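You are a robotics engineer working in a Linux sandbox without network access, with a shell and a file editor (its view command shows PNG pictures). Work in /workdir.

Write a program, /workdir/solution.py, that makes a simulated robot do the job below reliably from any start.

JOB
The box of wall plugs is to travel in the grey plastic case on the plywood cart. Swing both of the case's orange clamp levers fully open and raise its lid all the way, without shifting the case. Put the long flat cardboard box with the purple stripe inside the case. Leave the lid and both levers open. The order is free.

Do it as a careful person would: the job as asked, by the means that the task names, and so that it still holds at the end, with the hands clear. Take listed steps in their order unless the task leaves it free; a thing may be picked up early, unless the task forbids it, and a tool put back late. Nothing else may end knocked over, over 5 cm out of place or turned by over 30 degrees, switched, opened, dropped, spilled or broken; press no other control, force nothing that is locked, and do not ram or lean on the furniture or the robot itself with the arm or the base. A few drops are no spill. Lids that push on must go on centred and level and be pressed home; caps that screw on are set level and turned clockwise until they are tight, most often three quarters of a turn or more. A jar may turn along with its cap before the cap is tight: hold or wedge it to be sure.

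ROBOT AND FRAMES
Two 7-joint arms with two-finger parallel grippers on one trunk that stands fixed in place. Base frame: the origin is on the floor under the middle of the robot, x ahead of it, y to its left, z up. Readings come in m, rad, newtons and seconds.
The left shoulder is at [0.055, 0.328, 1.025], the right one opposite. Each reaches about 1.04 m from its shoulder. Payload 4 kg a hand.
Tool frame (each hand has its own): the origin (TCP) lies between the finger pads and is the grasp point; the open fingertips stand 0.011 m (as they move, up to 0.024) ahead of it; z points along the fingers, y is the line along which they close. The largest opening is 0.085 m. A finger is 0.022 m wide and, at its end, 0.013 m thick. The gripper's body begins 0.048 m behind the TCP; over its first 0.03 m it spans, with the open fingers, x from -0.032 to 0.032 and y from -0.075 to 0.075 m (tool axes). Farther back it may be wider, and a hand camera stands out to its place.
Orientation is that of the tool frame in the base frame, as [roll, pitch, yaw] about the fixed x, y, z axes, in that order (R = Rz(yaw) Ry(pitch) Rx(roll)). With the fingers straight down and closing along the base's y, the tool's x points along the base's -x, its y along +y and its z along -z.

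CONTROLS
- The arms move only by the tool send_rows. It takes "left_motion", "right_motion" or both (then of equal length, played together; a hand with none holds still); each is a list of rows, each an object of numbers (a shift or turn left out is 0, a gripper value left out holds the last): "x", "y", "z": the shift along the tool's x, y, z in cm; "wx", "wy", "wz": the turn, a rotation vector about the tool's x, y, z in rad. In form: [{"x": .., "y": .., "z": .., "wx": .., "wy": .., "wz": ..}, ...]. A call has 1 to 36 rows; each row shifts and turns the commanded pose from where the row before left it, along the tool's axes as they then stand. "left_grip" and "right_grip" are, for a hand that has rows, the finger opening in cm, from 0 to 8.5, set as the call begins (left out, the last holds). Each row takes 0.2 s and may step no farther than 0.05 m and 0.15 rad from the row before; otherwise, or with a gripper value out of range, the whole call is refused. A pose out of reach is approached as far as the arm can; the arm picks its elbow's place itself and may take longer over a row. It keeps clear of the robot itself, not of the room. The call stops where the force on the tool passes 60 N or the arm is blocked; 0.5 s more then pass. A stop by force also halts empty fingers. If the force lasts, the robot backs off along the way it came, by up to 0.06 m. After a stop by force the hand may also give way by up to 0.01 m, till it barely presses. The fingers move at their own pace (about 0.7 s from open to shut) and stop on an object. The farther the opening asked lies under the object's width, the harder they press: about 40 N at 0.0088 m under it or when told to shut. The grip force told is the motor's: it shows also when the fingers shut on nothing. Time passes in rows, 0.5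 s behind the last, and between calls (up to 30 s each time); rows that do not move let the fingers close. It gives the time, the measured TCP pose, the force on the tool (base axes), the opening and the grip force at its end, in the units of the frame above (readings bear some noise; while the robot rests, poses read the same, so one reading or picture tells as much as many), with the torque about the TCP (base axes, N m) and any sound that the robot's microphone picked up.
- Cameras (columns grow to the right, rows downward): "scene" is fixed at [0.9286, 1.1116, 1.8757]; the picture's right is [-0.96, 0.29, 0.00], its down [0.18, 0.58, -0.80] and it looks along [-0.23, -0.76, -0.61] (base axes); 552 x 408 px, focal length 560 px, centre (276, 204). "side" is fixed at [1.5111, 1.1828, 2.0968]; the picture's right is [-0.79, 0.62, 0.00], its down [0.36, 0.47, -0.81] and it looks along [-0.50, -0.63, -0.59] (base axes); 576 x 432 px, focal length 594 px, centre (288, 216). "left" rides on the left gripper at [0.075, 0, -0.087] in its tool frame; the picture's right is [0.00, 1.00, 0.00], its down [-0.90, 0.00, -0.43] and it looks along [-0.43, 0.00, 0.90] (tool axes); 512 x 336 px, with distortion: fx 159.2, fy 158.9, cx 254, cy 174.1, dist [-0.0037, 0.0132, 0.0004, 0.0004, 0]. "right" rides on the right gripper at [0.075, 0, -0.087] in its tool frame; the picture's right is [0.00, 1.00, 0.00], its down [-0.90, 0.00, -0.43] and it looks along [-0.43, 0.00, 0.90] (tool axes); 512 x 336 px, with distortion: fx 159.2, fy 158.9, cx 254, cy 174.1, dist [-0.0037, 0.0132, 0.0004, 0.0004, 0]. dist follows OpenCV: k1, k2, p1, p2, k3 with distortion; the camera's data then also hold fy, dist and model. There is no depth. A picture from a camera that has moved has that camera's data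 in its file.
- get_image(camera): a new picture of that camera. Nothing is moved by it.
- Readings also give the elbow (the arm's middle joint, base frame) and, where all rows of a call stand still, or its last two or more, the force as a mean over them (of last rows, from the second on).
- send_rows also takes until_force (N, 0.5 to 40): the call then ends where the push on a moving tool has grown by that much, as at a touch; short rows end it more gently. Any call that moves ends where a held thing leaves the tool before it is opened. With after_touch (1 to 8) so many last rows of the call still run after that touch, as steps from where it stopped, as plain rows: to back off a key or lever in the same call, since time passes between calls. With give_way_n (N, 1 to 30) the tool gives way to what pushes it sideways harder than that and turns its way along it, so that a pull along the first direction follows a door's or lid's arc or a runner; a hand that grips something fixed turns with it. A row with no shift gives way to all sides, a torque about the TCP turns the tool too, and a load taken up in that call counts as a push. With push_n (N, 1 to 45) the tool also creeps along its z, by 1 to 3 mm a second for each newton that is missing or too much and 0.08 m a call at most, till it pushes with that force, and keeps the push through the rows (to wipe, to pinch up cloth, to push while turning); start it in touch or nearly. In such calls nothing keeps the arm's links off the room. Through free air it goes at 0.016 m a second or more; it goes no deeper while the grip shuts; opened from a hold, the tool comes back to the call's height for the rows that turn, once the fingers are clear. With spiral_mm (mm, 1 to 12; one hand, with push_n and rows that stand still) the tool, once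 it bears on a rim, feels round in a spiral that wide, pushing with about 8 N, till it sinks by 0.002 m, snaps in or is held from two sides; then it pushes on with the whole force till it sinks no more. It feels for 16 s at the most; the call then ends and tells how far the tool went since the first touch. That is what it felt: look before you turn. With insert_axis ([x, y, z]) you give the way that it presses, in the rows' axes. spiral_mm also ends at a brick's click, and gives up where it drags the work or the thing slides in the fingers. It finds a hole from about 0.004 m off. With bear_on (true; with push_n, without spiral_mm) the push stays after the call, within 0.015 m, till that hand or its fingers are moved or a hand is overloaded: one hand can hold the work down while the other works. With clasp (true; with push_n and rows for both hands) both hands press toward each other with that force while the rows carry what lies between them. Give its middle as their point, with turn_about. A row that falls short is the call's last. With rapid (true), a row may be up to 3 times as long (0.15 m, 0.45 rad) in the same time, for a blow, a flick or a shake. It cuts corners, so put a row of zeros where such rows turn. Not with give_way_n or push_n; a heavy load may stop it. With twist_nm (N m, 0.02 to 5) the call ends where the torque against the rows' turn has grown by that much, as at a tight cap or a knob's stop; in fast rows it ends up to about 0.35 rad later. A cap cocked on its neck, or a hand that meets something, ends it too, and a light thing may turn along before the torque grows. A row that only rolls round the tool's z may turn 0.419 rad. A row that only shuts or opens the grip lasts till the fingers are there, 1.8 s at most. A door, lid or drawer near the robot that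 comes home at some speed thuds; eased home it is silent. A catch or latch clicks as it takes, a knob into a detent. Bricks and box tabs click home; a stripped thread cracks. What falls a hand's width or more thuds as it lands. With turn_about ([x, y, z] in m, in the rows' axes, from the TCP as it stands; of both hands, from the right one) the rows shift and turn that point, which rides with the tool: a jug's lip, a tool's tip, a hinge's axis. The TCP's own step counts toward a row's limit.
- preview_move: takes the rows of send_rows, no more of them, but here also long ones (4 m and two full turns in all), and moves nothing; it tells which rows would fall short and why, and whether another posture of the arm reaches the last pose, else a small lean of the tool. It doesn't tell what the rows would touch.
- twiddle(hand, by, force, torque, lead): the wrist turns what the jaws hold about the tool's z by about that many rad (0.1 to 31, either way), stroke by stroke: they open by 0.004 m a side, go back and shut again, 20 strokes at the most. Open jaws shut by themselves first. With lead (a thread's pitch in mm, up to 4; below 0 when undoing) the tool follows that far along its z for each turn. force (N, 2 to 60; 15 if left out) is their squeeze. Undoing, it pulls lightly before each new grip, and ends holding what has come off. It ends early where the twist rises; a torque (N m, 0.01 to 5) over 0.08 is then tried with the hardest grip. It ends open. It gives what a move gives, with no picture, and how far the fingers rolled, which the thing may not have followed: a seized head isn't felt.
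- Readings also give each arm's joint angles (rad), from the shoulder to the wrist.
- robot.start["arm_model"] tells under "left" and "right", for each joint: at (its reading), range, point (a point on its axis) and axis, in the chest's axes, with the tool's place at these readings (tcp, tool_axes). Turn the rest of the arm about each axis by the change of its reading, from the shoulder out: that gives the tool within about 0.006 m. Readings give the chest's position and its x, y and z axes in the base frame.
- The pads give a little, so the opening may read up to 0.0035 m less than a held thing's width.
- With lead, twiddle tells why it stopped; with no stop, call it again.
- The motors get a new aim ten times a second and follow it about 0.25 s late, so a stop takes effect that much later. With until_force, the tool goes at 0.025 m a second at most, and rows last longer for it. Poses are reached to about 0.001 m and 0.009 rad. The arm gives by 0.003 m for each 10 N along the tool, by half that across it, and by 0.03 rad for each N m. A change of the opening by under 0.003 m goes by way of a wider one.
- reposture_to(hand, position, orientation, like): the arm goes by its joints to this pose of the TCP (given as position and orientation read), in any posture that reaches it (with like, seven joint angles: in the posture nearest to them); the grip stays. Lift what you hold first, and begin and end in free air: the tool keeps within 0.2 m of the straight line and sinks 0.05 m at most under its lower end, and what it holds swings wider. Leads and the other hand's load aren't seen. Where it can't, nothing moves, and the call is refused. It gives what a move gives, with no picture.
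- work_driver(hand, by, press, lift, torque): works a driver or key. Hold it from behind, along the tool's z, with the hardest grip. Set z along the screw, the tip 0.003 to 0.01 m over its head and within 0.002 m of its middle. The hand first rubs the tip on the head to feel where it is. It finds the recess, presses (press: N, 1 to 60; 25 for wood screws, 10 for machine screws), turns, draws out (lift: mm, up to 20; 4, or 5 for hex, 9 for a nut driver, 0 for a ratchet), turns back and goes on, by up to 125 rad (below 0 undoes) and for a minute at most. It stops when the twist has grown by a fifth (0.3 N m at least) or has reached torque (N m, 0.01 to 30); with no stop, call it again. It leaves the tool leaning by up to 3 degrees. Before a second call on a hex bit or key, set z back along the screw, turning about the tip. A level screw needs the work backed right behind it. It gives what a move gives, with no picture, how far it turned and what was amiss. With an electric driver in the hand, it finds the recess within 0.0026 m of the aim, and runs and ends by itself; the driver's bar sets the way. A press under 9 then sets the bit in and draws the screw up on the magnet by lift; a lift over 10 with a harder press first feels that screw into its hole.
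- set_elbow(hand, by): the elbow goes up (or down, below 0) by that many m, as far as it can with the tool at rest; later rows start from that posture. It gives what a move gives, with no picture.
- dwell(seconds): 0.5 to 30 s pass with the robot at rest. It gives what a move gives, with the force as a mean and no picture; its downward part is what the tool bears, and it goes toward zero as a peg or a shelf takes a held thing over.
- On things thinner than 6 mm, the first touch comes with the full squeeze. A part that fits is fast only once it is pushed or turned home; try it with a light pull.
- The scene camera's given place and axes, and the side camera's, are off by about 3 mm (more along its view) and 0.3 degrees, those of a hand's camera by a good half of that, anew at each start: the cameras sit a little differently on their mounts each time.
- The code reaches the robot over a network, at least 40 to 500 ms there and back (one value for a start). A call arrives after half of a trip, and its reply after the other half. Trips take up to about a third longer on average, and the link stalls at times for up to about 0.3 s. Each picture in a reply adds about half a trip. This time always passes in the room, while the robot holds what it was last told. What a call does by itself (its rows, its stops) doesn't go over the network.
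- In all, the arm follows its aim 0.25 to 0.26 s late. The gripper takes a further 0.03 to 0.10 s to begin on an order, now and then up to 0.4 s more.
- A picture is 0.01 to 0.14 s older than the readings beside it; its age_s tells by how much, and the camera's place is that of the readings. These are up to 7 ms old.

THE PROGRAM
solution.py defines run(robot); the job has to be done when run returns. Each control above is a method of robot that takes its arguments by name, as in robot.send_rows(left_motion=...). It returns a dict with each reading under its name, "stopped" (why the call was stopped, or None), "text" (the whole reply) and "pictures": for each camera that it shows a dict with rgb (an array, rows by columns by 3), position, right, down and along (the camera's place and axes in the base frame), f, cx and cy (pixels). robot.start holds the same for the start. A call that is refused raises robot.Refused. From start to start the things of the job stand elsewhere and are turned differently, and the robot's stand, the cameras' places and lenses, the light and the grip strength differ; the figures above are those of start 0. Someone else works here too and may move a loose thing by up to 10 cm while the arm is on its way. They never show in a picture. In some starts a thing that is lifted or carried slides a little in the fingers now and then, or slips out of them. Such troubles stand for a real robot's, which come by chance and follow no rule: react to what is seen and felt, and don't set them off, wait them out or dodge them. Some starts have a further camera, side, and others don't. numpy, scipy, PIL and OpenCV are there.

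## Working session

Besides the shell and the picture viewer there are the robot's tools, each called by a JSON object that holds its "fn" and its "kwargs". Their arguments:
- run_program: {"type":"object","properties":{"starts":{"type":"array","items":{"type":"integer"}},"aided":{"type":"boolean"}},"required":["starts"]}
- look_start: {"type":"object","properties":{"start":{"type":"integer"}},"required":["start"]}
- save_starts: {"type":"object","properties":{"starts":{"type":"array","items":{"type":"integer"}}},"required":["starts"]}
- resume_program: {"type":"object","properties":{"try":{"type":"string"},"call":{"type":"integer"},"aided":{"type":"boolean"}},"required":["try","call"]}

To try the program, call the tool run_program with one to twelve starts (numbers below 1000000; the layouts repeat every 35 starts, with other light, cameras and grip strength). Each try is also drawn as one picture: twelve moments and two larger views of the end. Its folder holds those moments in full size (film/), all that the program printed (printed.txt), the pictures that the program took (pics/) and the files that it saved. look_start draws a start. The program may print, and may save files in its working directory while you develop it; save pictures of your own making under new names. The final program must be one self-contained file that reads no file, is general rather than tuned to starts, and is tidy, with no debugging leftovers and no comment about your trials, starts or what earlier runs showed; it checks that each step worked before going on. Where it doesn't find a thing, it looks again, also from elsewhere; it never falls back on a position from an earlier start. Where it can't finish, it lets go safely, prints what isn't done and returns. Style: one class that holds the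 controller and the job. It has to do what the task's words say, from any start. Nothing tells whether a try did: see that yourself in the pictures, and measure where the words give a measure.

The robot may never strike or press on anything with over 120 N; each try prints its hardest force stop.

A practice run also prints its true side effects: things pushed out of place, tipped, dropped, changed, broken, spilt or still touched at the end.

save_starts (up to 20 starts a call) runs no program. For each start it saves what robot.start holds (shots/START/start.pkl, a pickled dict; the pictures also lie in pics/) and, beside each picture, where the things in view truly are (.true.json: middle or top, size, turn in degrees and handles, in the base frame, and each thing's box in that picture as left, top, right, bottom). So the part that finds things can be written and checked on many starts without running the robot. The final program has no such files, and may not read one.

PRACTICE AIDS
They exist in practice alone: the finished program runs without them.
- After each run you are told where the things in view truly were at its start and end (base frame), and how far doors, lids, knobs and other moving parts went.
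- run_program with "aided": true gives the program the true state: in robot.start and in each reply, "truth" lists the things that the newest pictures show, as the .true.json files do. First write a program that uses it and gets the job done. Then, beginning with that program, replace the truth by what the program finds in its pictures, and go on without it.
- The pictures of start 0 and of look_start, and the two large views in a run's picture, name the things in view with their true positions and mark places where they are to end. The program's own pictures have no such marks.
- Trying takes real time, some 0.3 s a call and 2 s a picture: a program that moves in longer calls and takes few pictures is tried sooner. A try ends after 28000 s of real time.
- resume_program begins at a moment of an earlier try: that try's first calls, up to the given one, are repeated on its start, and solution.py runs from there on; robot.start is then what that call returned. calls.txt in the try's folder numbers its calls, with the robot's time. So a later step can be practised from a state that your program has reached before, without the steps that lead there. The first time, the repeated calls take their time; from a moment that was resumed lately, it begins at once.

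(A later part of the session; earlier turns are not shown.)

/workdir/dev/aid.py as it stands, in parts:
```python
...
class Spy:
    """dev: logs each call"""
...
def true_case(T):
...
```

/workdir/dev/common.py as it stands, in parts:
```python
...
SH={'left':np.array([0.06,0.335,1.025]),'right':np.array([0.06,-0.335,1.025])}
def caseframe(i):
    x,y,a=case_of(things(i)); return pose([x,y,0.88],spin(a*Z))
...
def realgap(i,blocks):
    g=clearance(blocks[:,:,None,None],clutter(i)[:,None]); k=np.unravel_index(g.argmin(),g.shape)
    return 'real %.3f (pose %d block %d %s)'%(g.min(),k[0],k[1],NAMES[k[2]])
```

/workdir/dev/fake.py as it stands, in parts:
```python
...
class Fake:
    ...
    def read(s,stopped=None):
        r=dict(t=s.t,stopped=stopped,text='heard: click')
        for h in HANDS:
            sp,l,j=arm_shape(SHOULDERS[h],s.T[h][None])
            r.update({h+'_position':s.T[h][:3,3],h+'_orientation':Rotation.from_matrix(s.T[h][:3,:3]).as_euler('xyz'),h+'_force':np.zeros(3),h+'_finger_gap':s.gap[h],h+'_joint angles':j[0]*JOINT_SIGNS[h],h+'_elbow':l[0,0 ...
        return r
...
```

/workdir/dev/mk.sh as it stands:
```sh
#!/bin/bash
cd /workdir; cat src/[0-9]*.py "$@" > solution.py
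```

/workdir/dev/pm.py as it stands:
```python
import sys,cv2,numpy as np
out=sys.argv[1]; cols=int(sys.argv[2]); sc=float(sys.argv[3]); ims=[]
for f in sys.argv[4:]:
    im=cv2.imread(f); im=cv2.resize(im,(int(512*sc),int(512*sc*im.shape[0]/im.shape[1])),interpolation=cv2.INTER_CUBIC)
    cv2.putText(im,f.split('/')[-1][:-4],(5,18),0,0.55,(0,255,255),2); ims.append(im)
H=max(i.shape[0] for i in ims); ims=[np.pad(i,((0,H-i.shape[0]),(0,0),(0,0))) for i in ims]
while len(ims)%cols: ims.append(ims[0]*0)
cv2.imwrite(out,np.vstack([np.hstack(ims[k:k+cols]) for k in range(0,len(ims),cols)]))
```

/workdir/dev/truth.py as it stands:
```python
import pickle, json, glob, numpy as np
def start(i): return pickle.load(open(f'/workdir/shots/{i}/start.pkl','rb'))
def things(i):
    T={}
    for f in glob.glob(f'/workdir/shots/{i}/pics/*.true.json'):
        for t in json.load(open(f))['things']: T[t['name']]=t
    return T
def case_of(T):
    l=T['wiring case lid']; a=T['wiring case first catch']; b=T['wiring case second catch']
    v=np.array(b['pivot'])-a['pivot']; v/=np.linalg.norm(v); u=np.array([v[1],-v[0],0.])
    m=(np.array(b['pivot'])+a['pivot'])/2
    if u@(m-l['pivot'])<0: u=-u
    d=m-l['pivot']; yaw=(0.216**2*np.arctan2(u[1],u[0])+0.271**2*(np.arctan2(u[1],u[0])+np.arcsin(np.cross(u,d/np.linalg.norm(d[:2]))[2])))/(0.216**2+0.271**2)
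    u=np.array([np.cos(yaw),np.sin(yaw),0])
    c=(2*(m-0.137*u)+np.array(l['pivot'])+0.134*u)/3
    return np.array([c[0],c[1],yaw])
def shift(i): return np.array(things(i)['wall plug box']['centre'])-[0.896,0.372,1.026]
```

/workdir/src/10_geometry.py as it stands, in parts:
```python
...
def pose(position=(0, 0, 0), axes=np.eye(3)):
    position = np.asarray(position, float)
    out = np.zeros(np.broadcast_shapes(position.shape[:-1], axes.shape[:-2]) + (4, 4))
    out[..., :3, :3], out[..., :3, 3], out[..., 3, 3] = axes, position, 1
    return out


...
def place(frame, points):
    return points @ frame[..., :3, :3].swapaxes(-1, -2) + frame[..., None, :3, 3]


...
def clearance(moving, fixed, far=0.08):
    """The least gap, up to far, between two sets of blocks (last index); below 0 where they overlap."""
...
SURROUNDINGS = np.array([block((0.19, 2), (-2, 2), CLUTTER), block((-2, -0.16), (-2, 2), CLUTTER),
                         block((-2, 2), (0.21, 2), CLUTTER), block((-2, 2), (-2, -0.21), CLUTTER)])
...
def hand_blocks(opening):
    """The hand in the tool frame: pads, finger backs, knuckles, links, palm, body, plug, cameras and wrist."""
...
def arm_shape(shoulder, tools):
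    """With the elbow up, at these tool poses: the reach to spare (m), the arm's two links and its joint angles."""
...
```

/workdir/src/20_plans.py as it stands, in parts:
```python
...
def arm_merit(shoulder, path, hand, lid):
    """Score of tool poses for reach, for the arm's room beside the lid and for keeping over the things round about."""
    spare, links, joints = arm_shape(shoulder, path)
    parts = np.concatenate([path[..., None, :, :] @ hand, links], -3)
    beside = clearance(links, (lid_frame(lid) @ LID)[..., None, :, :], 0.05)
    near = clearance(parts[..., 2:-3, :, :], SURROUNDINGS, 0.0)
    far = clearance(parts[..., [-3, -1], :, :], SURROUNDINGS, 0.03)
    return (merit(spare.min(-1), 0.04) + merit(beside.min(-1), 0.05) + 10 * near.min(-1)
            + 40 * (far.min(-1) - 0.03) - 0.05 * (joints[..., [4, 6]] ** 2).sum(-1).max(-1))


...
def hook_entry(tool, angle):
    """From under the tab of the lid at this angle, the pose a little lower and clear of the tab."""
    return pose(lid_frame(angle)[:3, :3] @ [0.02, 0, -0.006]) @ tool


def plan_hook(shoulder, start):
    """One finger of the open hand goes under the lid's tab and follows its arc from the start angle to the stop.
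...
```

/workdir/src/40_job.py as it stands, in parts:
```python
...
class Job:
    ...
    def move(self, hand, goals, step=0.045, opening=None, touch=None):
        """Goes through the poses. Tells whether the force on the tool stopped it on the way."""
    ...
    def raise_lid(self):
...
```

```bash
cd /workdir && cat > dev/t5.py <<'E'
for f in('src/10_geometry.py','src/20_plans.py','dev/common.py'): exec(open('/workdir/'+f).read())
def ang(p):
    z=p[:3,2]; return '(pitch %d az %d ydown %.2f)'%(np.degrees(-np.arcsin(z[2])),np.degrees(np.arctan2(z[1],z[0])),-p[2,1])
for i in [int(a) for a in sys.argv[1:]]:
    C=caseframe(i); S=place(np.linalg.inv(C),SH['left'][None])[0]
    v,p=plan_hook(S,0); P=np.concatenate([[hook_entry(p[0],0)],p]); sp,l,j=arm_shape(S,P); parts=np.concatenate([P[:,None]@hand_blocks(0.075),l],1)
    w=C@P[0]@pose(-0.3095*Z)
    print(i,'%.1f'%v,ang(p[0]),np.round(p[0,:3,3],3),'spare %.3f'%sp.min(),'far %.3f'%clearance(parts[:,[-3,-1]],SURROUNDINGS).min(),realgap(i,C@parts),'wrist',np.round(w[:3,3],3),'tub',np.round(shift(i)[:2]+[0.694,0.281],3),np.round(j[0],2))
E
python3 dev/t5.py 5 9 16 27 30 32 0 6 10 11 20 24 33 34
```

```text
5 -3.8 (pitch 32 az -109 ydown -0.84) [0.138 0.027 0.127] spare 0.037 far -0.045 real 0.031 (pose 0 block 15 tub) wrist [0.723 0.206 1.166] tub [0.694 0.281] [ 0.94  1.06  0.    0.71 -1.03  0.97 -0.07]
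9 -3.6 (pitch 36 az -110 ydown -0.79) [0.133 0.026 0.124] spare 0.050 far -0.038 real 0.020 (pose 0 block 13 tub) wrist [0.711 0.254 1.183] tub [0.694 0.281] [ 0.89  0.99  0.    0.83 -0.96  1.01  0.07]
16 -3.5 (pitch 39 az -110 ydown -0.77) [0.134 0.023 0.123] spare 0.035 far -0.033 real 0.054 (pose 0 block 13 tub) wrist [0.713 0.163 1.193] tub [0.729 0.246] [ 1.1   1.05  0.    0.66 -0.8   0.92 -0.27]
27 -4.4 (pitch 27 az -99 ydown -0.85) [0.133 0.028 0.126] spare 0.026 far -0.044 real 0.021 (pose 0 block 15 tub) wrist [0.726 0.137 1.142] tub [0.694 0.281] [ 1.01  1.16  0.    0.58 -1.05  0.74  0.  ]
30 -3.4 (pitch 41 az -116 ydown -0.74) [0.137 0.021 0.121] spare 0.041 far -0.027 real 0.068 (pose 0 block 15 tub) wrist [0.712 0.19  1.202] tub [0.694 0.281] [ 1.03  1.01  0.    0.71 -0.8   1.05 -0.3 ]
32 -5.2 (pitch 23 az -97 ydown -0.92) [0.144 0.025 0.127] spare 0.018 far -0.047 real -0.005 (pose 0 block 15 tub) wrist [0.755 0.211 1.125] tub [0.729 0.316] [ 0.84  1.22  0.    0.5  -1.15  0.86 -0.18]
0 -21.7 (pitch 49 az -159 ydown 0.14) [ 0.158 -0.02   0.094] spare -0.035 far -0.042 real 0.013 (pose 0 block 10 carton) wrist [0.498 0.146 1.202] tub [0.694 0.281] [ 2.78  0.55  0.    1.63 -0.03  0.25  0.25]
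6 -45.4 (pitch 42 az -162 ydown 0.21) [0.156 0.003 0.097] spare -0.073 far -0.055 real 0.022 (pose 0 block 10 carton) wrist [0.499 0.131 1.181] tub [0.729 0.316] [ 2.9   0.59  0.    1.64  0.5   0.1  -0.26]
10 -41.4 (pitch 46 az -169 ydown 0.06) [ 0.156 -0.009  0.091] spare -0.066 far -0.049 real 0.034 (pose 0 block 10 carton) wrist [0.499 0.108 1.189] tub [0.694 0.281] [ 2.83  0.6   0.    1.59 -0.43  0.21  0.6 ]
11 -39.0 (pitch 49 az -152 ydown 0.17) [0.162 0.004 0.094] spare -0.062 far -0.041 real 0.022 (pose 0 block 10 carton) wrist [0.521 0.124 1.205] tub [0.729 0.316] [ 2.84  0.61  0.    1.52  0.35  0.34 -0.2 ]
20 -52.2 (pitch 39 az -137 ydown 0.39) [0.165 0.011 0.104] spare -0.083 far -0.061 real 0.050 (pose 0 block 9 carton) wrist [ 0.393 -0.071  1.174] tub [0.729 0.246] [-2.98  0.68  0.    1.49  1.18  0.72 -1.22]
24 -10.1 (pitch 36 az -148 ydown 0.44) [ 0.157 -0.014  0.106] spare -0.015 far -0.065 real 0.011 (pose 0 block 10 carton) wrist [0.43  0.157 1.165] tub [0.658 0.316] [ 2.79  0.49  0.    1.91  2.4   0.24 -1.95]
33 -25.4 (pitch 40 az -141 ydown 0.40) [0.162 0.009 0.104] spare -0.040 far -0.058 real 0.016 (pose 0 block 10 carton) wrist [0.448 0.089 1.177] tub [0.694 0.281] [ 2.8   0.56  0.    1.73  1.51  0.26 -1.18]
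34 -35.2 (pitch 46 az -161 ydown 0.14) [0.158 0.001 0.094] spare -0.056 far -0.047 real 0.024 (pose 0 block 10 carton) wrist [0.457 0.071 1.193] tub [0.694 0.281] [ 3.06  0.56  0.    1.65  0.73  0.25 -0.68]
```

```bash
cd /workdir && python3 - <<'E'
p='/workdir/src/20_plans.py'; s=open(p).read()
s=s.replace("""    far = clearance(parts[..., [-3, -1], :, :], SURROUNDINGS, 0.03)
""","""    far = clearance(parts[..., [-3, -1], None, :, :], SURROUNDINGS, 0.03).min(-2) - 0.03
""").replace("+ 40 * (far.min(-1) - 0.03) -","+ far @ [20, 50] -")
open(p,'w').write(s)
E
python3 dev/t5.py 5 9 27 32; dev/mk.sh dev/aid.py dev/r2.py
```

```text
5 -4.1 (pitch 34 az -119 ydown -0.59) [0.113 0.033 0.119] spare 0.020 far -0.050 real 0.030 (pose 0 block 13 tub) wrist [0.745 0.203 1.166] tub [0.694 0.281] [ 0.94  1.15  0.    0.51 -0.96  1.17  0.62]
9 -2.4 (pitch 37 az -114 ydown -0.76) [0.129 0.028 0.124] spare 0.040 far -0.037 real 0.018 (pose 0 block 13 tub) wrist [0.727 0.256 1.188] tub [0.694 0.281] [ 0.88  1.03  0.    0.7  -0.91  1.12  0.12]
27 -3.5 (pitch 33 az -100 ydown -0.78) [0.128 0.026 0.122] spare 0.007 far -0.038 real 0.036 (pose 0 block 15 tub) wrist [0.738 0.122 1.166] tub [0.694 0.281] [ 1.03  1.23  0.    0.35 -0.8   0.89 -0.16]
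32 -4.0 (pitch 31 az -98 ydown -0.78) [0.127 0.025 0.122] spare 0.005 far -0.034 real 0.029 (pose 0 block 15 tub) wrist [0.758 0.187 1.159] tub [0.729 0.316] [ 0.87  1.25  0.    0.32 -0.88  0.97 -0.02]
```

{"fn": "run_program", "kwargs": {"starts": [32,22,3], "aided": true}}

```text
start 32: the program ran to its end; ended at 147 s after 57 calls; force stops 0; side effects: none; picture: runs/016_start32/film.png
truly, at the start (base frame, m): wiring case first catch middle [0.961, -0.154, 0.959], turned to 0.0 degrees (shut 0.0, open 80.0); wiring case second catch middle [0.828, 0.016, 0.959], turned to 0.0 degrees (shut 0.0, open 80.0); wiring case lid middle [0.786, -0.153, 0.978], turned to -0.0 degrees (shut 0.0, open 105.0); wall plug box middle [0.931, 0.407, 1.026], turned 175.0 degrees; cover cap bag middle [0.595, 0.38, 0.974]; hinge pack middle [0.581, 0.373, 0.921], turned -139.0 degrees; fittings carton middle [0.626, 0.322, 0.929], turned -139.0 degrees; shelf pin bag middle [0.613, 0.224, 0.901]; lid middle [0.73, 0.317, 1.08], turned -135.0 degrees; hand wipe tub middle [0.73, 0.317, 0.982], turned -135.0 degrees
truly, at the end (base frame, m): wiring case first catch middle [0.98, -0.14, 0.939], turned to 80.0 degrees (shut 0.0, open 80.0); wiring case second catch middle [0.847, 0.031, 0.939], turned to 80.0 degrees (shut 0.0, open 80.0); wiring case lid middle [0.653, -0.257, 1.106], turned to 105.0 degrees (shut 0.0, open 105.0); wall plug box middle [0.931, 0.406, 1.026], turned 175.0 degrees; wiring case top [0.786, -0.153, 0.885], turned 128.0 degrees; lid middle [0.73, 0.317, 1.08], turned -135.0 degrees; wall plug tub middle [0.93, 0.392, 0.942], turned -95.0 degrees; wall plug refill middle [0.968, 0.389, 0.936], turned -95.0 degrees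; wall plug middle [0.893, 0.394, 0.887], turned 91.0 degrees; wall plug middle [0.91, 0.393, 0.887], turned -92.0 degrees; hand wipe tub middle [0.73, 0.317, 0.982], turned -135.0 degrees; wall plug middle [0.927, 0.394, 0.887], turned -99.0 degrees; plastic cup middle [0.859, 0.555, 0.914], turned -135.0 degrees; hanger screw middle [0.926, 0.219, 0.884], turned -35.0 degrees; hanger screw middle [1.089, 0.401, 0.888], turned -134.0 degrees; wall plug middle [0.742, 0.544, 0.885], turned -85.0 degrees
truly, parts that move: wiring case first catch turns from 0 (shut) to 80 (open) degrees: 0 at the start, 0 to 80 on the way, 80 at the end; wiring case second catch turns from 0 (shut) to 80 (open) degrees: 0 at the start, 0 to 80 on the way, 80 at the end; wiring case lid turns from 0 (shut) to 105 (open) degrees: -0 at the start, -0 to 105 on the way, 105 at the end; sander switch slides from 0 (shut) to 14 (open) mm: 0 at the start, 0 to 0 on the way, 0 at the end; drill driver chuck turns from 0 (shut) to 360 (open) degrees: -0 at the start, -0 to -0 on the way, -0 at the end; sander battery release key turns from 0 (shut) to 12 (open) degrees: -0 at the start, -0 to -0 on the way, -0 at the end; drill driver trigger slides from 0 (shut) to 8 (open) mm: -0 at the start, -0 to -0 on the way, -0 at the end

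start 22: the program crashed; ended at 70 s after 22 calls; force stops 0; side effects: case elec lid was not taken as far as it goes; picture: runs/016_start22/film.png
truly, at the start (base frame, m): wiring case first catch middle [0.819, -0.185, 0.959], turned to 0.0 degrees (shut 0.0, open 80.0); wiring case second catch middle [0.966, -0.027, 0.959], turned to 0.0 degrees (shut 0.0, open 80.0); wiring case lid middle [0.792, -0.013, 0.978], turned to -0.0 degrees (shut 0.0, open 105.0); wall plug box middle [0.86, 0.407, 1.026], turned 175.0 degrees; cover cap bag middle [0.524, 0.38, 0.974]; hinge pack middle [0.511, 0.373, 0.921], turned -139.0 degrees; fittings carton middle [0.555, 0.322, 0.929], turned -139.0 degrees; lid middle [0.659, 0.317, 1.08], turned -135.0 degrees; shelf pin bag middle [0.543, 0.224, 0.901]; hand wipe tub middle [0.659, 0.317, 0.982], turned -135.0 degrees; spirit level middle [0.576, 0.654, 0.914], turned -132.0 degrees; wall plug middle [0.672, 0.544, 0.885], turned -85.0 degrees
truly, at the end (base frame, m): wiring case first catch middle [0.836, -0.201, 0.939], turned to 80.0 degrees (shut 0.0, open 80.0); wiring case second catch middle [0.976, -0.036, 0.955], turned to 35.2 degrees (shut 0.0, open 80.0); wiring case lid middle [0.792, -0.013, 0.978], turned to -0.0 degrees (shut 0.0, open 105.0); wall plug box middle [0.86, 0.407, 1.026], turned 175.0 degrees; sander battery middle [1.045, -0.124, 1.023], turned -123.0 degrees; sander battery release key middle [1.079, -0.072, 1.023], turned to -0.0 degrees (shut 0.0, open 12.0); orbital sander middle [1.056, -0.108, 0.939], turned -123.0 degrees; sander switch middle [1.003, -0.176, 0.985], slid to 0.0 (shut 0.0, open 0.014); wiring case middle [0.791, -0.012, 0.922],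 turned 47.0 degrees; cup hinge middle [1.114, 0.093, 0.89], turned 65.0 degrees; drill bit middle [1.178, -0.191, 0.945], turned 131.0 degrees; drill driver chuck middle [1.032, 0.169, 0.918], turned to -0.0 degrees (shut 0.0, open 360.0); drill bit middle [1.199, -0.164, 0.953], turned 130.0 degrees; drill bit middle [1.199, -0.207, 0.945], turned 126.0 degrees; drill bit middle [1.219, -0.179, 0.953], turned 109.0 degrees; drill bit middle [1.257, -0.026, 0.952], turned 56.0 degrees
truly, parts that move: wiring case first catch turns from 0 (shut) to 80 (open) degrees: 0 at the start, 0 to 80 on the way, 80 at the end; wiring case second catch turns from 0 (shut) to 80 (open) degrees: 0 at the start, 0 to 38.2 on the way, 35.2 at the end; wiring case lid turns from 0 (shut) to 105 (open) degrees: -0 at the start, -0 to -0 on the way, -0 at the end; sander switch slides from 0 (shut) to 14 (open) mm: 0 at the start, 0 to 0 on the way, 0 at the end; drill driver chuck turns from 0 (shut) to 360 (open) degrees: -0 at the start, -0 to -0 on the way, -0 at the end; sander battery release key turns from 0 (shut) to 12 (open) degrees: -0 at the start, -0 to -0 on the way, -0 at the end; drill driver trigger slides from 0 (shut) to 8 (open) mm: -0 at the start, -0 to -0 on the way, -0 at the end
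Traceback (most recent call last):
  File "solution.py", line 702, in run
    for k in order: job.swing_lever(k)
                    ~~~~~~~~~~~~~~~^^^
  File "solution.py", line 616, in swing_lever
    self.move(hand, [pose(0.008 * Z) @ drag[-1], pose(0.014 * Z) @ push[0]], step=0.008)
    ~~~~~~~~~^^^^^^^^^^^^^^^^^^^^^^^^^^^^^^^^^^^^^^^^^^^^^^^^^^^^^^^^^^^^^^^^^^^^^^^^^^^
  File "solution.py", line 541, in move
    raise RuntimeError(f'the {hand} hand fell short: {self.readings["stopped"] or "out of reach"}')
RuntimeError: the right hand fell short: out of reach

start 3: the program ran to its end; ended at 137 s after 55 calls; force stops 0; side effects: none; picture: runs/016_start3/film.png
truly, at the start (base frame, m): wiring case first catch middle [0.526, -0.13, 0.959], turned to 0.0 degrees (shut 0.0, open 80.0); wiring case second catch middle [0.679, -0.283, 0.959], turned to 0.0 degrees (shut 0.0, open 80.0); wiring case lid middle [0.699, -0.109, 0.978], turned to -0.0 degrees (shut 0.0, open 105.0); wall plug box middle [0.896, 0.372, 1.026], turned 175.0 degrees; cover cap bag middle [0.559, 0.345, 0.974]; hinge pack middle [0.546, 0.338, 0.921], turned -139.0 degrees; fittings carton middle [0.59, 0.286, 0.929], turned -139.0 degrees; lid middle [0.694, 0.281, 1.08], turned -135.0 degrees; shelf pin bag middle [0.578, 0.189, 0.901]; hand wipe tub middle [0.694, 0.281, 0.982], turned -135.0 degrees; spirit level middle [0.612, 0.619, 0.914], turned -132.0 degrees
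truly, at the end (base frame, m): wiring case first catch middle [0.509, -0.146, 0.939], turned to 80.0 degrees (shut 0.0, open 80.0); wiring case second catch middle [0.662, -0.299, 0.939], turned to 80.0 degrees (shut 0.0, open 80.0); wiring case lid middle [0.819, 0.01, 1.106], turned to 105.0 degrees (shut 0.0, open 105.0); wall plug box middle [0.896, 0.371, 1.026], turned 175.0 degrees; wiring case top [0.7, -0.109, 0.885], turned -45.0 degrees; lid middle [0.694, 0.281, 1.08], turned -135.0 degrees; wall plug tub middle [0.895, 0.357, 0.942], turned -95.0 degrees; wall plug refill middle [0.932, 0.354, 0.936], turned -95.0 degrees; hand wipe tub middle [0.694, 0.281, 0.982], turned -135.0 degrees; plastic cup middle [0.824, 0.52, 0.914], turned -135.0 degrees; hanger screw middle [0.891, 0.184, 0.884], turned -35.0 degrees; hanger screw middle [1.054, 0.366, 0.888], turned -134.0 degrees; hanger screw middle [1.068, 0.357, 0.888], turned 46.0 degrees; hanger screw middle [0.955, 0.177, 0.884], turned -105.0 degrees; screw pot middle [1.088, 0.341, 0.909], turned -135.0 degrees; cover cap bag middle [0.559, 0.345, 0.974]
truly, parts that move: wiring case first catch turns from 0 (shut) to 80 (open) degrees: 0 at the start, 0 to 80 on the way, 80 at the end; wiring case second catch turns from 0 (shut) to 80 (open) degrees: 0 at the start, 0 to 80 on the way, 80 at the end; wiring case lid turns from 0 (shut) to 105 (open) degrees: -0 at the start, -0 to 105 on the way, 105 at the end; sander switch slides from 0 (shut) to 14 (open) mm: 0 at the start, 0 to 0 on the way, 0 at the end
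```

```bash
cd /workdir && ls runs/016_start32; F='s/q \[[^]]*\] //; s/\[0\.[0-9]*, -?0\.[0-9]*\] \[[0-9., -]*\]//; s/stopped in row.*/STOP/'; sed -E "$F" runs/016_start32/log.txt | tail -n +16 | cut -c1-150; sed -E "$F" runs/016_start22/log.txt | tail -6 | cut -c1-150;  grep -v '^  ' runs/016_start3/log.txt; grep raise_lid runs/016_start3/log.txt | cut -c1-200
```

```text
calls.txt
film
film.png
log.txt
p01_right.pkl
p02_right.pkl
p03_right.pkl
p04_right.pkl
p05_scene.pkl
p06_left.pkl
p07_right.pkl
p08_scene.pkl
p09_left.pkl
p10_left.pkl
p11_left.pkl
p12_left.pkl
p13_scene.pkl
pics
printed.txt
solution.py
   48.0 r swing_lever<run 5 at [ 145 -100  134] F [-0.5 -0.4  0.3] g0 el [-3  3  2] sp13 [40.5, 80.0, -0.0] 
   50.7 r swing_lever<run 11 at [170 -96  98] F [ 0.1 -0.1  0.1] g0 el [-3  2  4] sp1 [79.9, 80.0, -0.0]  heard: click
   51.7 r swing_lever<run 2 at [166 -98 117] F [ 0.1 -0.4 -0.1] g0 el [-3  2  6] sp-0 [79.9, 80.0, -0.0] 
   58.4 r go<look 25 at [-68  23 264] F [-0.5  0.3  0.6] g0 el [ 0 -9  0] sp64 [79.9, 80.0, -0.0] 
  pic 4 right look<run
  pic 5 scene run
   68.1 r rest<raise_lid 22 at [-336   29  449] F [-0.4 -0.5 -0.5] g0 el [ 0 -3 -3] sp169 [79.9, 80.0, -0.0] 
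   69.3 l go<raise_lid 3 at [-27 639 369] F [-1.1  0.4  0.3] g75 el [ 55 143 -34] sp-29 [79.9, 80.0, -0.0] 
   77.6 l reposture<go<raise_lid 0 at [-78 411 544] F [-0.1 -0.1  0.1] g75 el [0 1 2] sp168 [79.9, 80.0, -0.0] 
   86.0 l go<raise_lid 30 at [147  26 111] F [ 1.   0.3 -0.4] g75 el [-1  4  2] sp7 [79.9, 80.0, -0.0] 
  pic 6 left raise_lid<run
   88.6 l raise_lid<run 5 at [126  25 116] F [-1.   0.2 -0.3] g75 el [3 7 2] sp18 [79.9, 80.0, -0.0] 
   90.4 l raise_lid<run 6 at [128  27 141] F [ 0.6  2.7 -1.2] g75 el [0 5 4] sp15 [79.9, 80.0, 3.6] 
   97.0 l raise_lid<run 30 at [-195   39  411] F [-0.5  0.3 -0.1] g75 el [8 8 1] sp38 [80.0, 80.0, 102.8] 
  100.2 l raise_lid<run 21 at [-206   39  409] F [1.  0.1 0.3] g75 el [5 9 3] sp40 [80.0, 80.0, 105.0]  STOP
  102.1 l raise_lid<run 7 at [-188   39  453] F [ 0.1 -1.1 -0.8] g75 el [4 7 3] sp10 [80.0, 80.0, 105.0] 
  109.0 l rest<look 25 at [ 80 556 453] F [-0.6 -0.   0.4] g75 el [1 9 0] sp163 [80.0, 80.0, 105.0] 
  114.7 r go<look 22 at [-62  94 251] F [ 0.   0.2 -0.6] g0 el [ 2 -9  0] sp39 [80.0, 80.0, 105.0] 
  pic 7 right look<run
  pic 8 scene run
wiring case [-0.     0.     0.042] [0.36, 0.26, 0.085]
wire connector [ 0.038 -0.018  0.012] [0.024, 0.03, 0.013]
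  120.8 r rest<look 22 at [-335   30  450] F [0.  0.4 0.2] g0 el [ 1 -3 -2] sp167 [80.0, 80.0, 105.0] 
  126.7 l go<look 23 at [336 426 292] F [-0.1 -0.2  0.1] g75 el [  2 -12   1] sp52 [80.0, 80.0, 105.0] 
  pic 9 left look<run
  133.4 l go<run 25 at [426 381 248] F [ 0.4 -0.2 -0.3] g85 el [ 0 -2 -2] sp8 [80.0, 80.0, 105.0] 
  pic 10 left run
  136.2 l run 11 at [452 358 158] F [-0.1  0.5  0. ] g85 el [-3 -1 -1] sp14 [80.0, 80.0, 105.0] 
  pic 11 left run
  137.8 l run 1 at [452 358 159] F [-0.   0.3  1.7] g47 el [-3 -1 -1] sp14 [80.0, 80.0, 105.0] 
  140.6 l run 11 at [426 381 247] F [ 0.7  0.4 -0.7] g47 el [-2 -2 -1] sp9 [80.0, 80.0, 105.0] 
  pic 12 left run
  pic 13 scene run
{'name': 'wall plug box', 'centre': [0.897, 0.409, 1.114], 'size': [0.175, 0.05, 0.042], 'yaw': 175.0, 'tilt': 0, 'foot_top_z': [1.093, 1.135]}
  143.5 l run 11 at [451 358 158] F [ 0.6 -0.4  1.5] g47 el [ 1 -1 -3] sp16 [80.0, 80.0, 105.0] 
  144.7 l run 1 at [451 358 157] F [0.4 0.1 0.5] g85 el [-2  1  1] sp16 [80.0, 80.0, 105.0] 
  147.4 l run 11 at [427 381 247] F [ 0.2 -0.7  0. ] g85 el [-1  2  0] sp9 [80.0, 80.0, 105.0] 
   54.0 r swing_lever<run 2 at [ 170 -113  119] F [-0.5  0.6  0.7] g0 el [  8 -19   1] sp38 [79.9, 0.0, -0.0] 
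   63.9 r go<swing_lever 28 at [133  92 147] F [-0.5 -0.3  0.4] g0 el [  7 -33  -7] sp4 [79.9, 0.0, -0.0] 
  pic 3 right swing_lever<run
   65.9 r swing_lever<run 6 at [134  92 132] F [-0.4 -0.4  1.7] g0 el [ 13 -34  -9] sp8 [79.9, 0.4, -0.0]  STOP
   68.5 r swing_lever<run 10 at [167  90 120] F [ 1.3 -0.5  3.2] g0 el [ 2 -7  5] sp-5 [80.0, 38.2, -0.0] 
   70.3 r swing_lever<run 5 at [166  90 123] F [-0.2  0.2 -0.5] g0 el [ 0 -6  4] sp-5 [80.0, 35.2, -0.0] 
wiring case [-0.001  0.     0.042] [0.36, 0.26, 0.085]
wire connector [0.083 0.114 0.012] [0.024, 0.03, 0.013]
{'name': 'wall plug box', 'centre': [0.861, 0.375, 1.116], 'size': [0.175, 0.05, 0.042], 'yaw': 175.0, 'tilt': 0, 'foot_top_z': [1.095, 1.137]}
   71.9 r go<raise_lid 31 at [139  10 119] F [-0.1  0.1  0.9] g75 q [ 0.2  0.4  0.   1.9  1.2  0.7 -0.3] el [-1 -6 -2] sp159 [80.0, 79.9, -0.0] [0.679, -0.283] [0.896, 0.372, 1.026]
  pic 6 right raise_lid<run
   73.5 r raise_lid<run 4 at [118   8 119] F [-0.3 -0.8  0.1] g75 q [ 0.1  0.4  0.   1.9  1.2  0.6 -0.3] el [ 0 -8  1] sp159 [80.0, 79.9, -0.0] [0.679, -0.283] [0.896, 0.372, 1.026]
   75.3 r raise_lid<run 6 at [119   9 142] F [ 1.3 -0.8 -1.8] g75 q [ 0.1  0.4  0.   1.9  1.2  0.6 -0.2] el [-4 -9 -1] sp162 [80.0, 79.9, 3.4] [0.679, -0.283] [0.896, 0.372, 1.026]
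   82.1 r raise_lid<run 30 at [-196    5  410] F [ 0.1 -0.1 -0.1] g75 q [-0.6  0.6 -0.3  0.8  0.6  0.5  0.9] el [-14  31  -2] sp57 [80.0, 80.0, 102.9] [0.679, -0.283] [0.896, 0.372, 1.026]
   85.0 r raise_lid<run 21 at [-206    7  409] F [-0.8 -0.1  0.7] g75 q [-0.6  0.7 -0.4  0.8  0.6  0.5  0.9] el [-12  29  -3] sp49 [80.0, 80.0, 105.0] [0.679, -0.283] [0.896, 0.372, 1.026] stopped in 
   87.2 r raise_lid<run 7 at [-189    0  454] F [-0.2  0.1 -0.5] g75 q [-0.6  0.6 -0.4  0.7  0.5  0.6  0.9] el [-12  30  -2] sp37 [80.0, 80.0, 105.0] [0.679, -0.283] [0.896, 0.372, 1.026]
```

```bash
cd /workdir && ls runs/016_start32/pics | grep png | tr '\n' ' '; python3 dev/pm.py view/a.png 3 1 $(ls runs/016_start32/pics/*.png | grep -v 000_)
```

```text
000_left.png 000_right.png 000_scene.png 000_side.png 007_right.png 011_right.png 022_right.png 032_right.png 033_scene.png 042_left.png 053_right.png 055_scene.png 060_left.png 064_left.png 066_left.png 070_left.png 071_scene.png 
```

View /workdir/view/a.png

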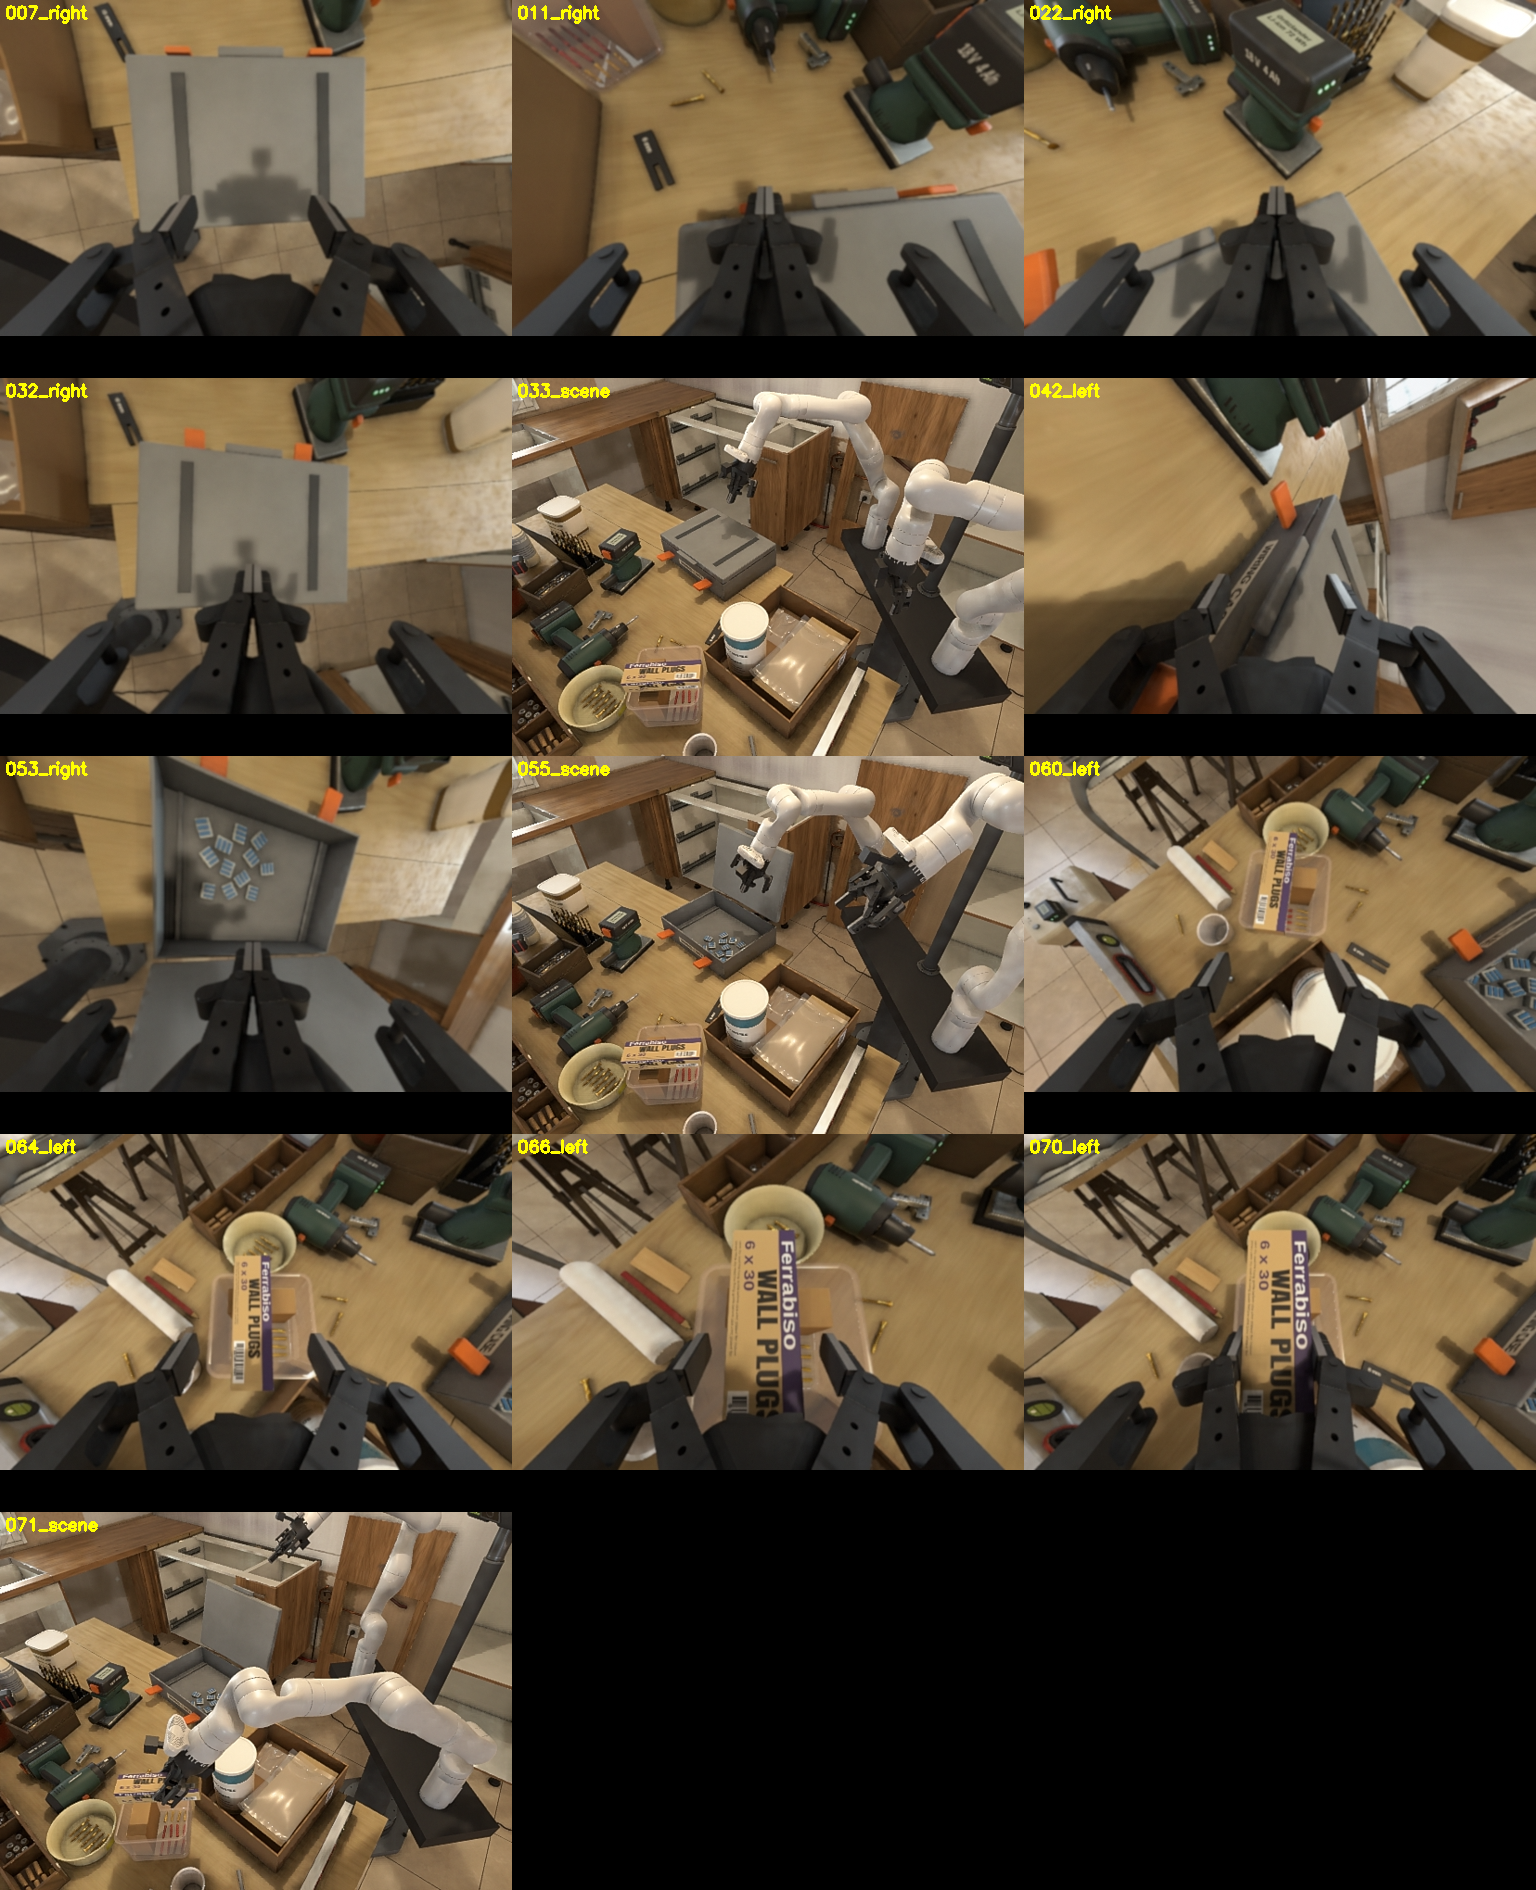

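```bash
cd /workdir && cat > dev/e8.py <<'E'
def run(robot):
    spy=Spy(robot); job=Job(spy); spy.job=job
    job.case=true_case(spy.truth); job.postured={'right'}; job.opening['right']=0; h='right'
    job.levers=[80,35]
    job.move(h,[pose(0.02*Z)@job.aim[h]@pose(-0.05*Z)])
    try: job.raise_lid()
    except RuntimeError as e: print(e)
    print(open('log.txt').read()[-1200:])
E
dev/mk.sh dev/aid.py dev/e8.py; tail -1 runs/016_start22/calls.txt; grep swing_lever runs/016_start3/log.txt | cut -c1-90;  python3 dev/pm.py view/a.png 3 1 $(ls runs/016_start3/pics/*.png | grep -v 000_ | head -9)
```

```text
22 70.3 s send_rows
   22.6 r go<swing_lever 24 at [ 144 -114  144] F [ 0.6 -0.2  0.7] g0 q [-0.4  0.4  0.   1
  pic 2 right swing_lever<run
   24.6 r swing_lever<run 6 at [ 144 -113  131] F [ 0.5 -0.1  0.9] g0 q [-0.4  0.5  0.   1
   27.2 r swing_lever<run 10 at [ 176 -113  123] F [ 3.3 -1.6  6.3] g0 q [-0.4  0.4  0.   
   29.1 r swing_lever<run 6 at [ 145 -114  134] F [0.4 0.3 0.5] g0 q [-0.4  0.5  0.   1.4 
   32.5 r swing_lever<run 14 at [ 189 -113   99] F [ 0.2  0.1 -0.3] g0 q [-0.4  0.4  0.   
   33.7 r swing_lever<run 3 at [ 176 -114  120] F [0.2 0.2 0.2] g0 q [-0.4  0.4  0.   1.5 
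   43.2 r go<swing_lever 28 at [136 101 146] F [-0.1  0.6 -0.3] g0 q [-0.3  0.9 -0.   0.6 
  pic 3 right swing_lever<run
   45.3 r swing_lever<run 6 at [138 101 133] F [0.4 0.2 0.7] g0 q [-0.3  0.9 -0.   0.7 -0.
   48.0 r swing_lever<run 10 at [170 101 123] F [ 2.1 -2.5  4. ] g0 q [-0.3  0.8 -0.   0.9
   49.6 r swing_lever<run 5 at [147 103 134] F [-0.3  0.1  0. ] g0 q [-0.3  0.9 -0.   0.7 
   52.7 r swing_lever<run 12 at [179  99 101] F [-0.3  0.3 -0.5] g0 q [-0.3  0.8 -0.   1. 
   54.0 r swing_lever<run 3 at [173 101 120] F [-0.8  0.7 -0.6] g0 q [-0.3  0.8 -0.   0.9 
```

{"fn": "resume_program", "kwargs": {"try": "016_start22", "call": 22, "aided": true}}

```text
start 22: the program ran to its end; ended at 96 s after 9 calls; force stops 0; side effects: none; picture: runs/017_start22/film.png
truly, at the start (base frame, m): wiring case first catch middle [0.819, -0.185, 0.959], turned to 0.0 degrees (shut 0.0, open 80.0); wiring case second catch middle [0.966, -0.027, 0.959], turned to 0.0 degrees (shut 0.0, open 80.0); wiring case lid middle [0.792, -0.013, 0.978], turned to -0.0 degrees (shut 0.0, open 105.0); wall plug box middle [0.86, 0.407, 1.026], turned 175.0 degrees; cover cap bag middle [0.524, 0.38, 0.974]; hinge pack middle [0.511, 0.373, 0.921], turned -139.0 degrees; fittings carton middle [0.555, 0.322, 0.929], turned -139.0 degrees; lid middle [0.659, 0.317, 1.08], turned -135.0 degrees; shelf pin bag middle [0.543, 0.224, 0.901]; hand wipe tub middle [0.659, 0.317, 0.982], turned -135.0 degrees; spirit level middle [0.576, 0.654, 0.914], turned -132.0 degrees; wall plug middle [0.672, 0.544, 0.885], turned -85.0 degrees
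truly, at the end (base frame, m): wiring case first catch middle [0.836, -0.201, 0.939], turned to 80.0 degrees (shut 0.0, open 80.0); wiring case second catch middle [0.977, -0.038, 0.953], turned to 41.0 degrees (shut 0.0, open 80.0); wiring case lid middle [0.668, 0.102, 1.106], turned to 105.0 degrees (shut 0.0, open 105.0); wall plug box middle [0.86, 0.407, 1.026], turned 175.0 degrees; wiring case top [0.791, -0.012, 0.885], turned 47.0 degrees; lid middle [0.659, 0.317, 1.08], turned -135.0 degrees; cover cap bag middle [0.524, 0.38, 0.974]; hand wipe tub middle [0.659, 0.317, 0.982], turned -135.0 degrees; hinge pack middle [0.511, 0.373, 0.921], turned -139.0 degrees; fittings carton middle [0.555, 0.322, 0.929], turned -139.0 degrees; shelf pin bag middle [0.543, 0.224, 0.901]
truly, parts that move: wiring case first catch turns from 0 (shut) to 80 (open) degrees: 0 at the start, 0 to 80 on the way, 80 at the end; wiring case second catch turns from 0 (shut) to 80 (open) degrees: 0 at the start, 0 to 41 on the way, 41 at the end; wiring case lid turns from 0 (shut) to 105 (open) degrees: -0 at the start, -0 to 105 on the way, 105 at the end; sander switch slides from 0 (shut) to 14 (open) mm: 0 at the start, 0 to 0 on the way, 0 at the end; drill driver chuck turns from 0 (shut) to 360 (open) degrees: -0 at the start, -0 to -0 on the way, -0 at the end; sander battery release key turns from 0 (shut) to 12 (open) degrees: -0 at the start, -0 to -0 on the way, -0 at the end; drill driver trigger slides from 0 (shut) to 8 (open) mm: -0 at the start, -0 to -0 on the way, -0 at the end
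 go<raise_lid 31 at [150 -27 118] F [-0.6 -0.2 -0.5] g75 q [0.2 1.2 0.8 0.5 0.1 1.  0.1] el [  1 -66 -28] sp20 [80.0, 41.0, -0.0] [0.966, -0.027] [0.86, 0.407, 1.026]
  pic 1 right raise_lid<run
   82.8 r raise_lid<run 4 at [129 -27 118] F [ 1.  -0.5 -0.2] g75 q [0.2 1.2 0.9 0.7 0.1 0.9 0.1] el [  5 -91 -40] sp36 [80.0, 41.0, -0.0] [0.966, -0.027] [0.86, 0.407, 1.026]
   84.5 r raise_lid<run 6 at [128 -28 142] F [ 1.1 -1.  -0.4] g76 q [0.2 1.2 0.9 0.7 0.1 0.9 0.1] el [  5 -86 -38] sp36 [80.0, 41.0, 3.6] [0.966, -0.027] [0.86, 0.407, 1.026]
   91.2 r raise_lid<run 30 at [-212  -37  403] F [ 0.1  0.4 -1.1] g76 q [-0.   0.5  0.9  1.   0.   0.9  0.3] el [ 57 -75 -17] sp85 [80.0, 41.0, 102.8] [0.966, -0.027] [0.86, 0.407, 1.026]
   94.4 r raise_lid<run 21 at [-224  -37  400] F [ 0.2  0.3 -0.1] g76 q [-0.   0.5  0.9  1.   0.   0.8  0.3] el [ 54 -76 -20] sp89 [80.0, 41.0, 105.0] [0.966, -0.027] [0.86, 0.407, 1.026] stopped in row 13 (right hand): the force on the tool changed by as much as was asked; the
   96.4 r raise_lid<run 7 at [-204  -36  445] F [-0.   0.8  0.5] g76 q [-0.1  0.6  0.8  0.8  0.   1.   0.4] el [ 42 -64 -17] sp51 [80.0, 41.0, 105.0] [0.966, -0.027] [0.86, 0.407, 1.026]
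```

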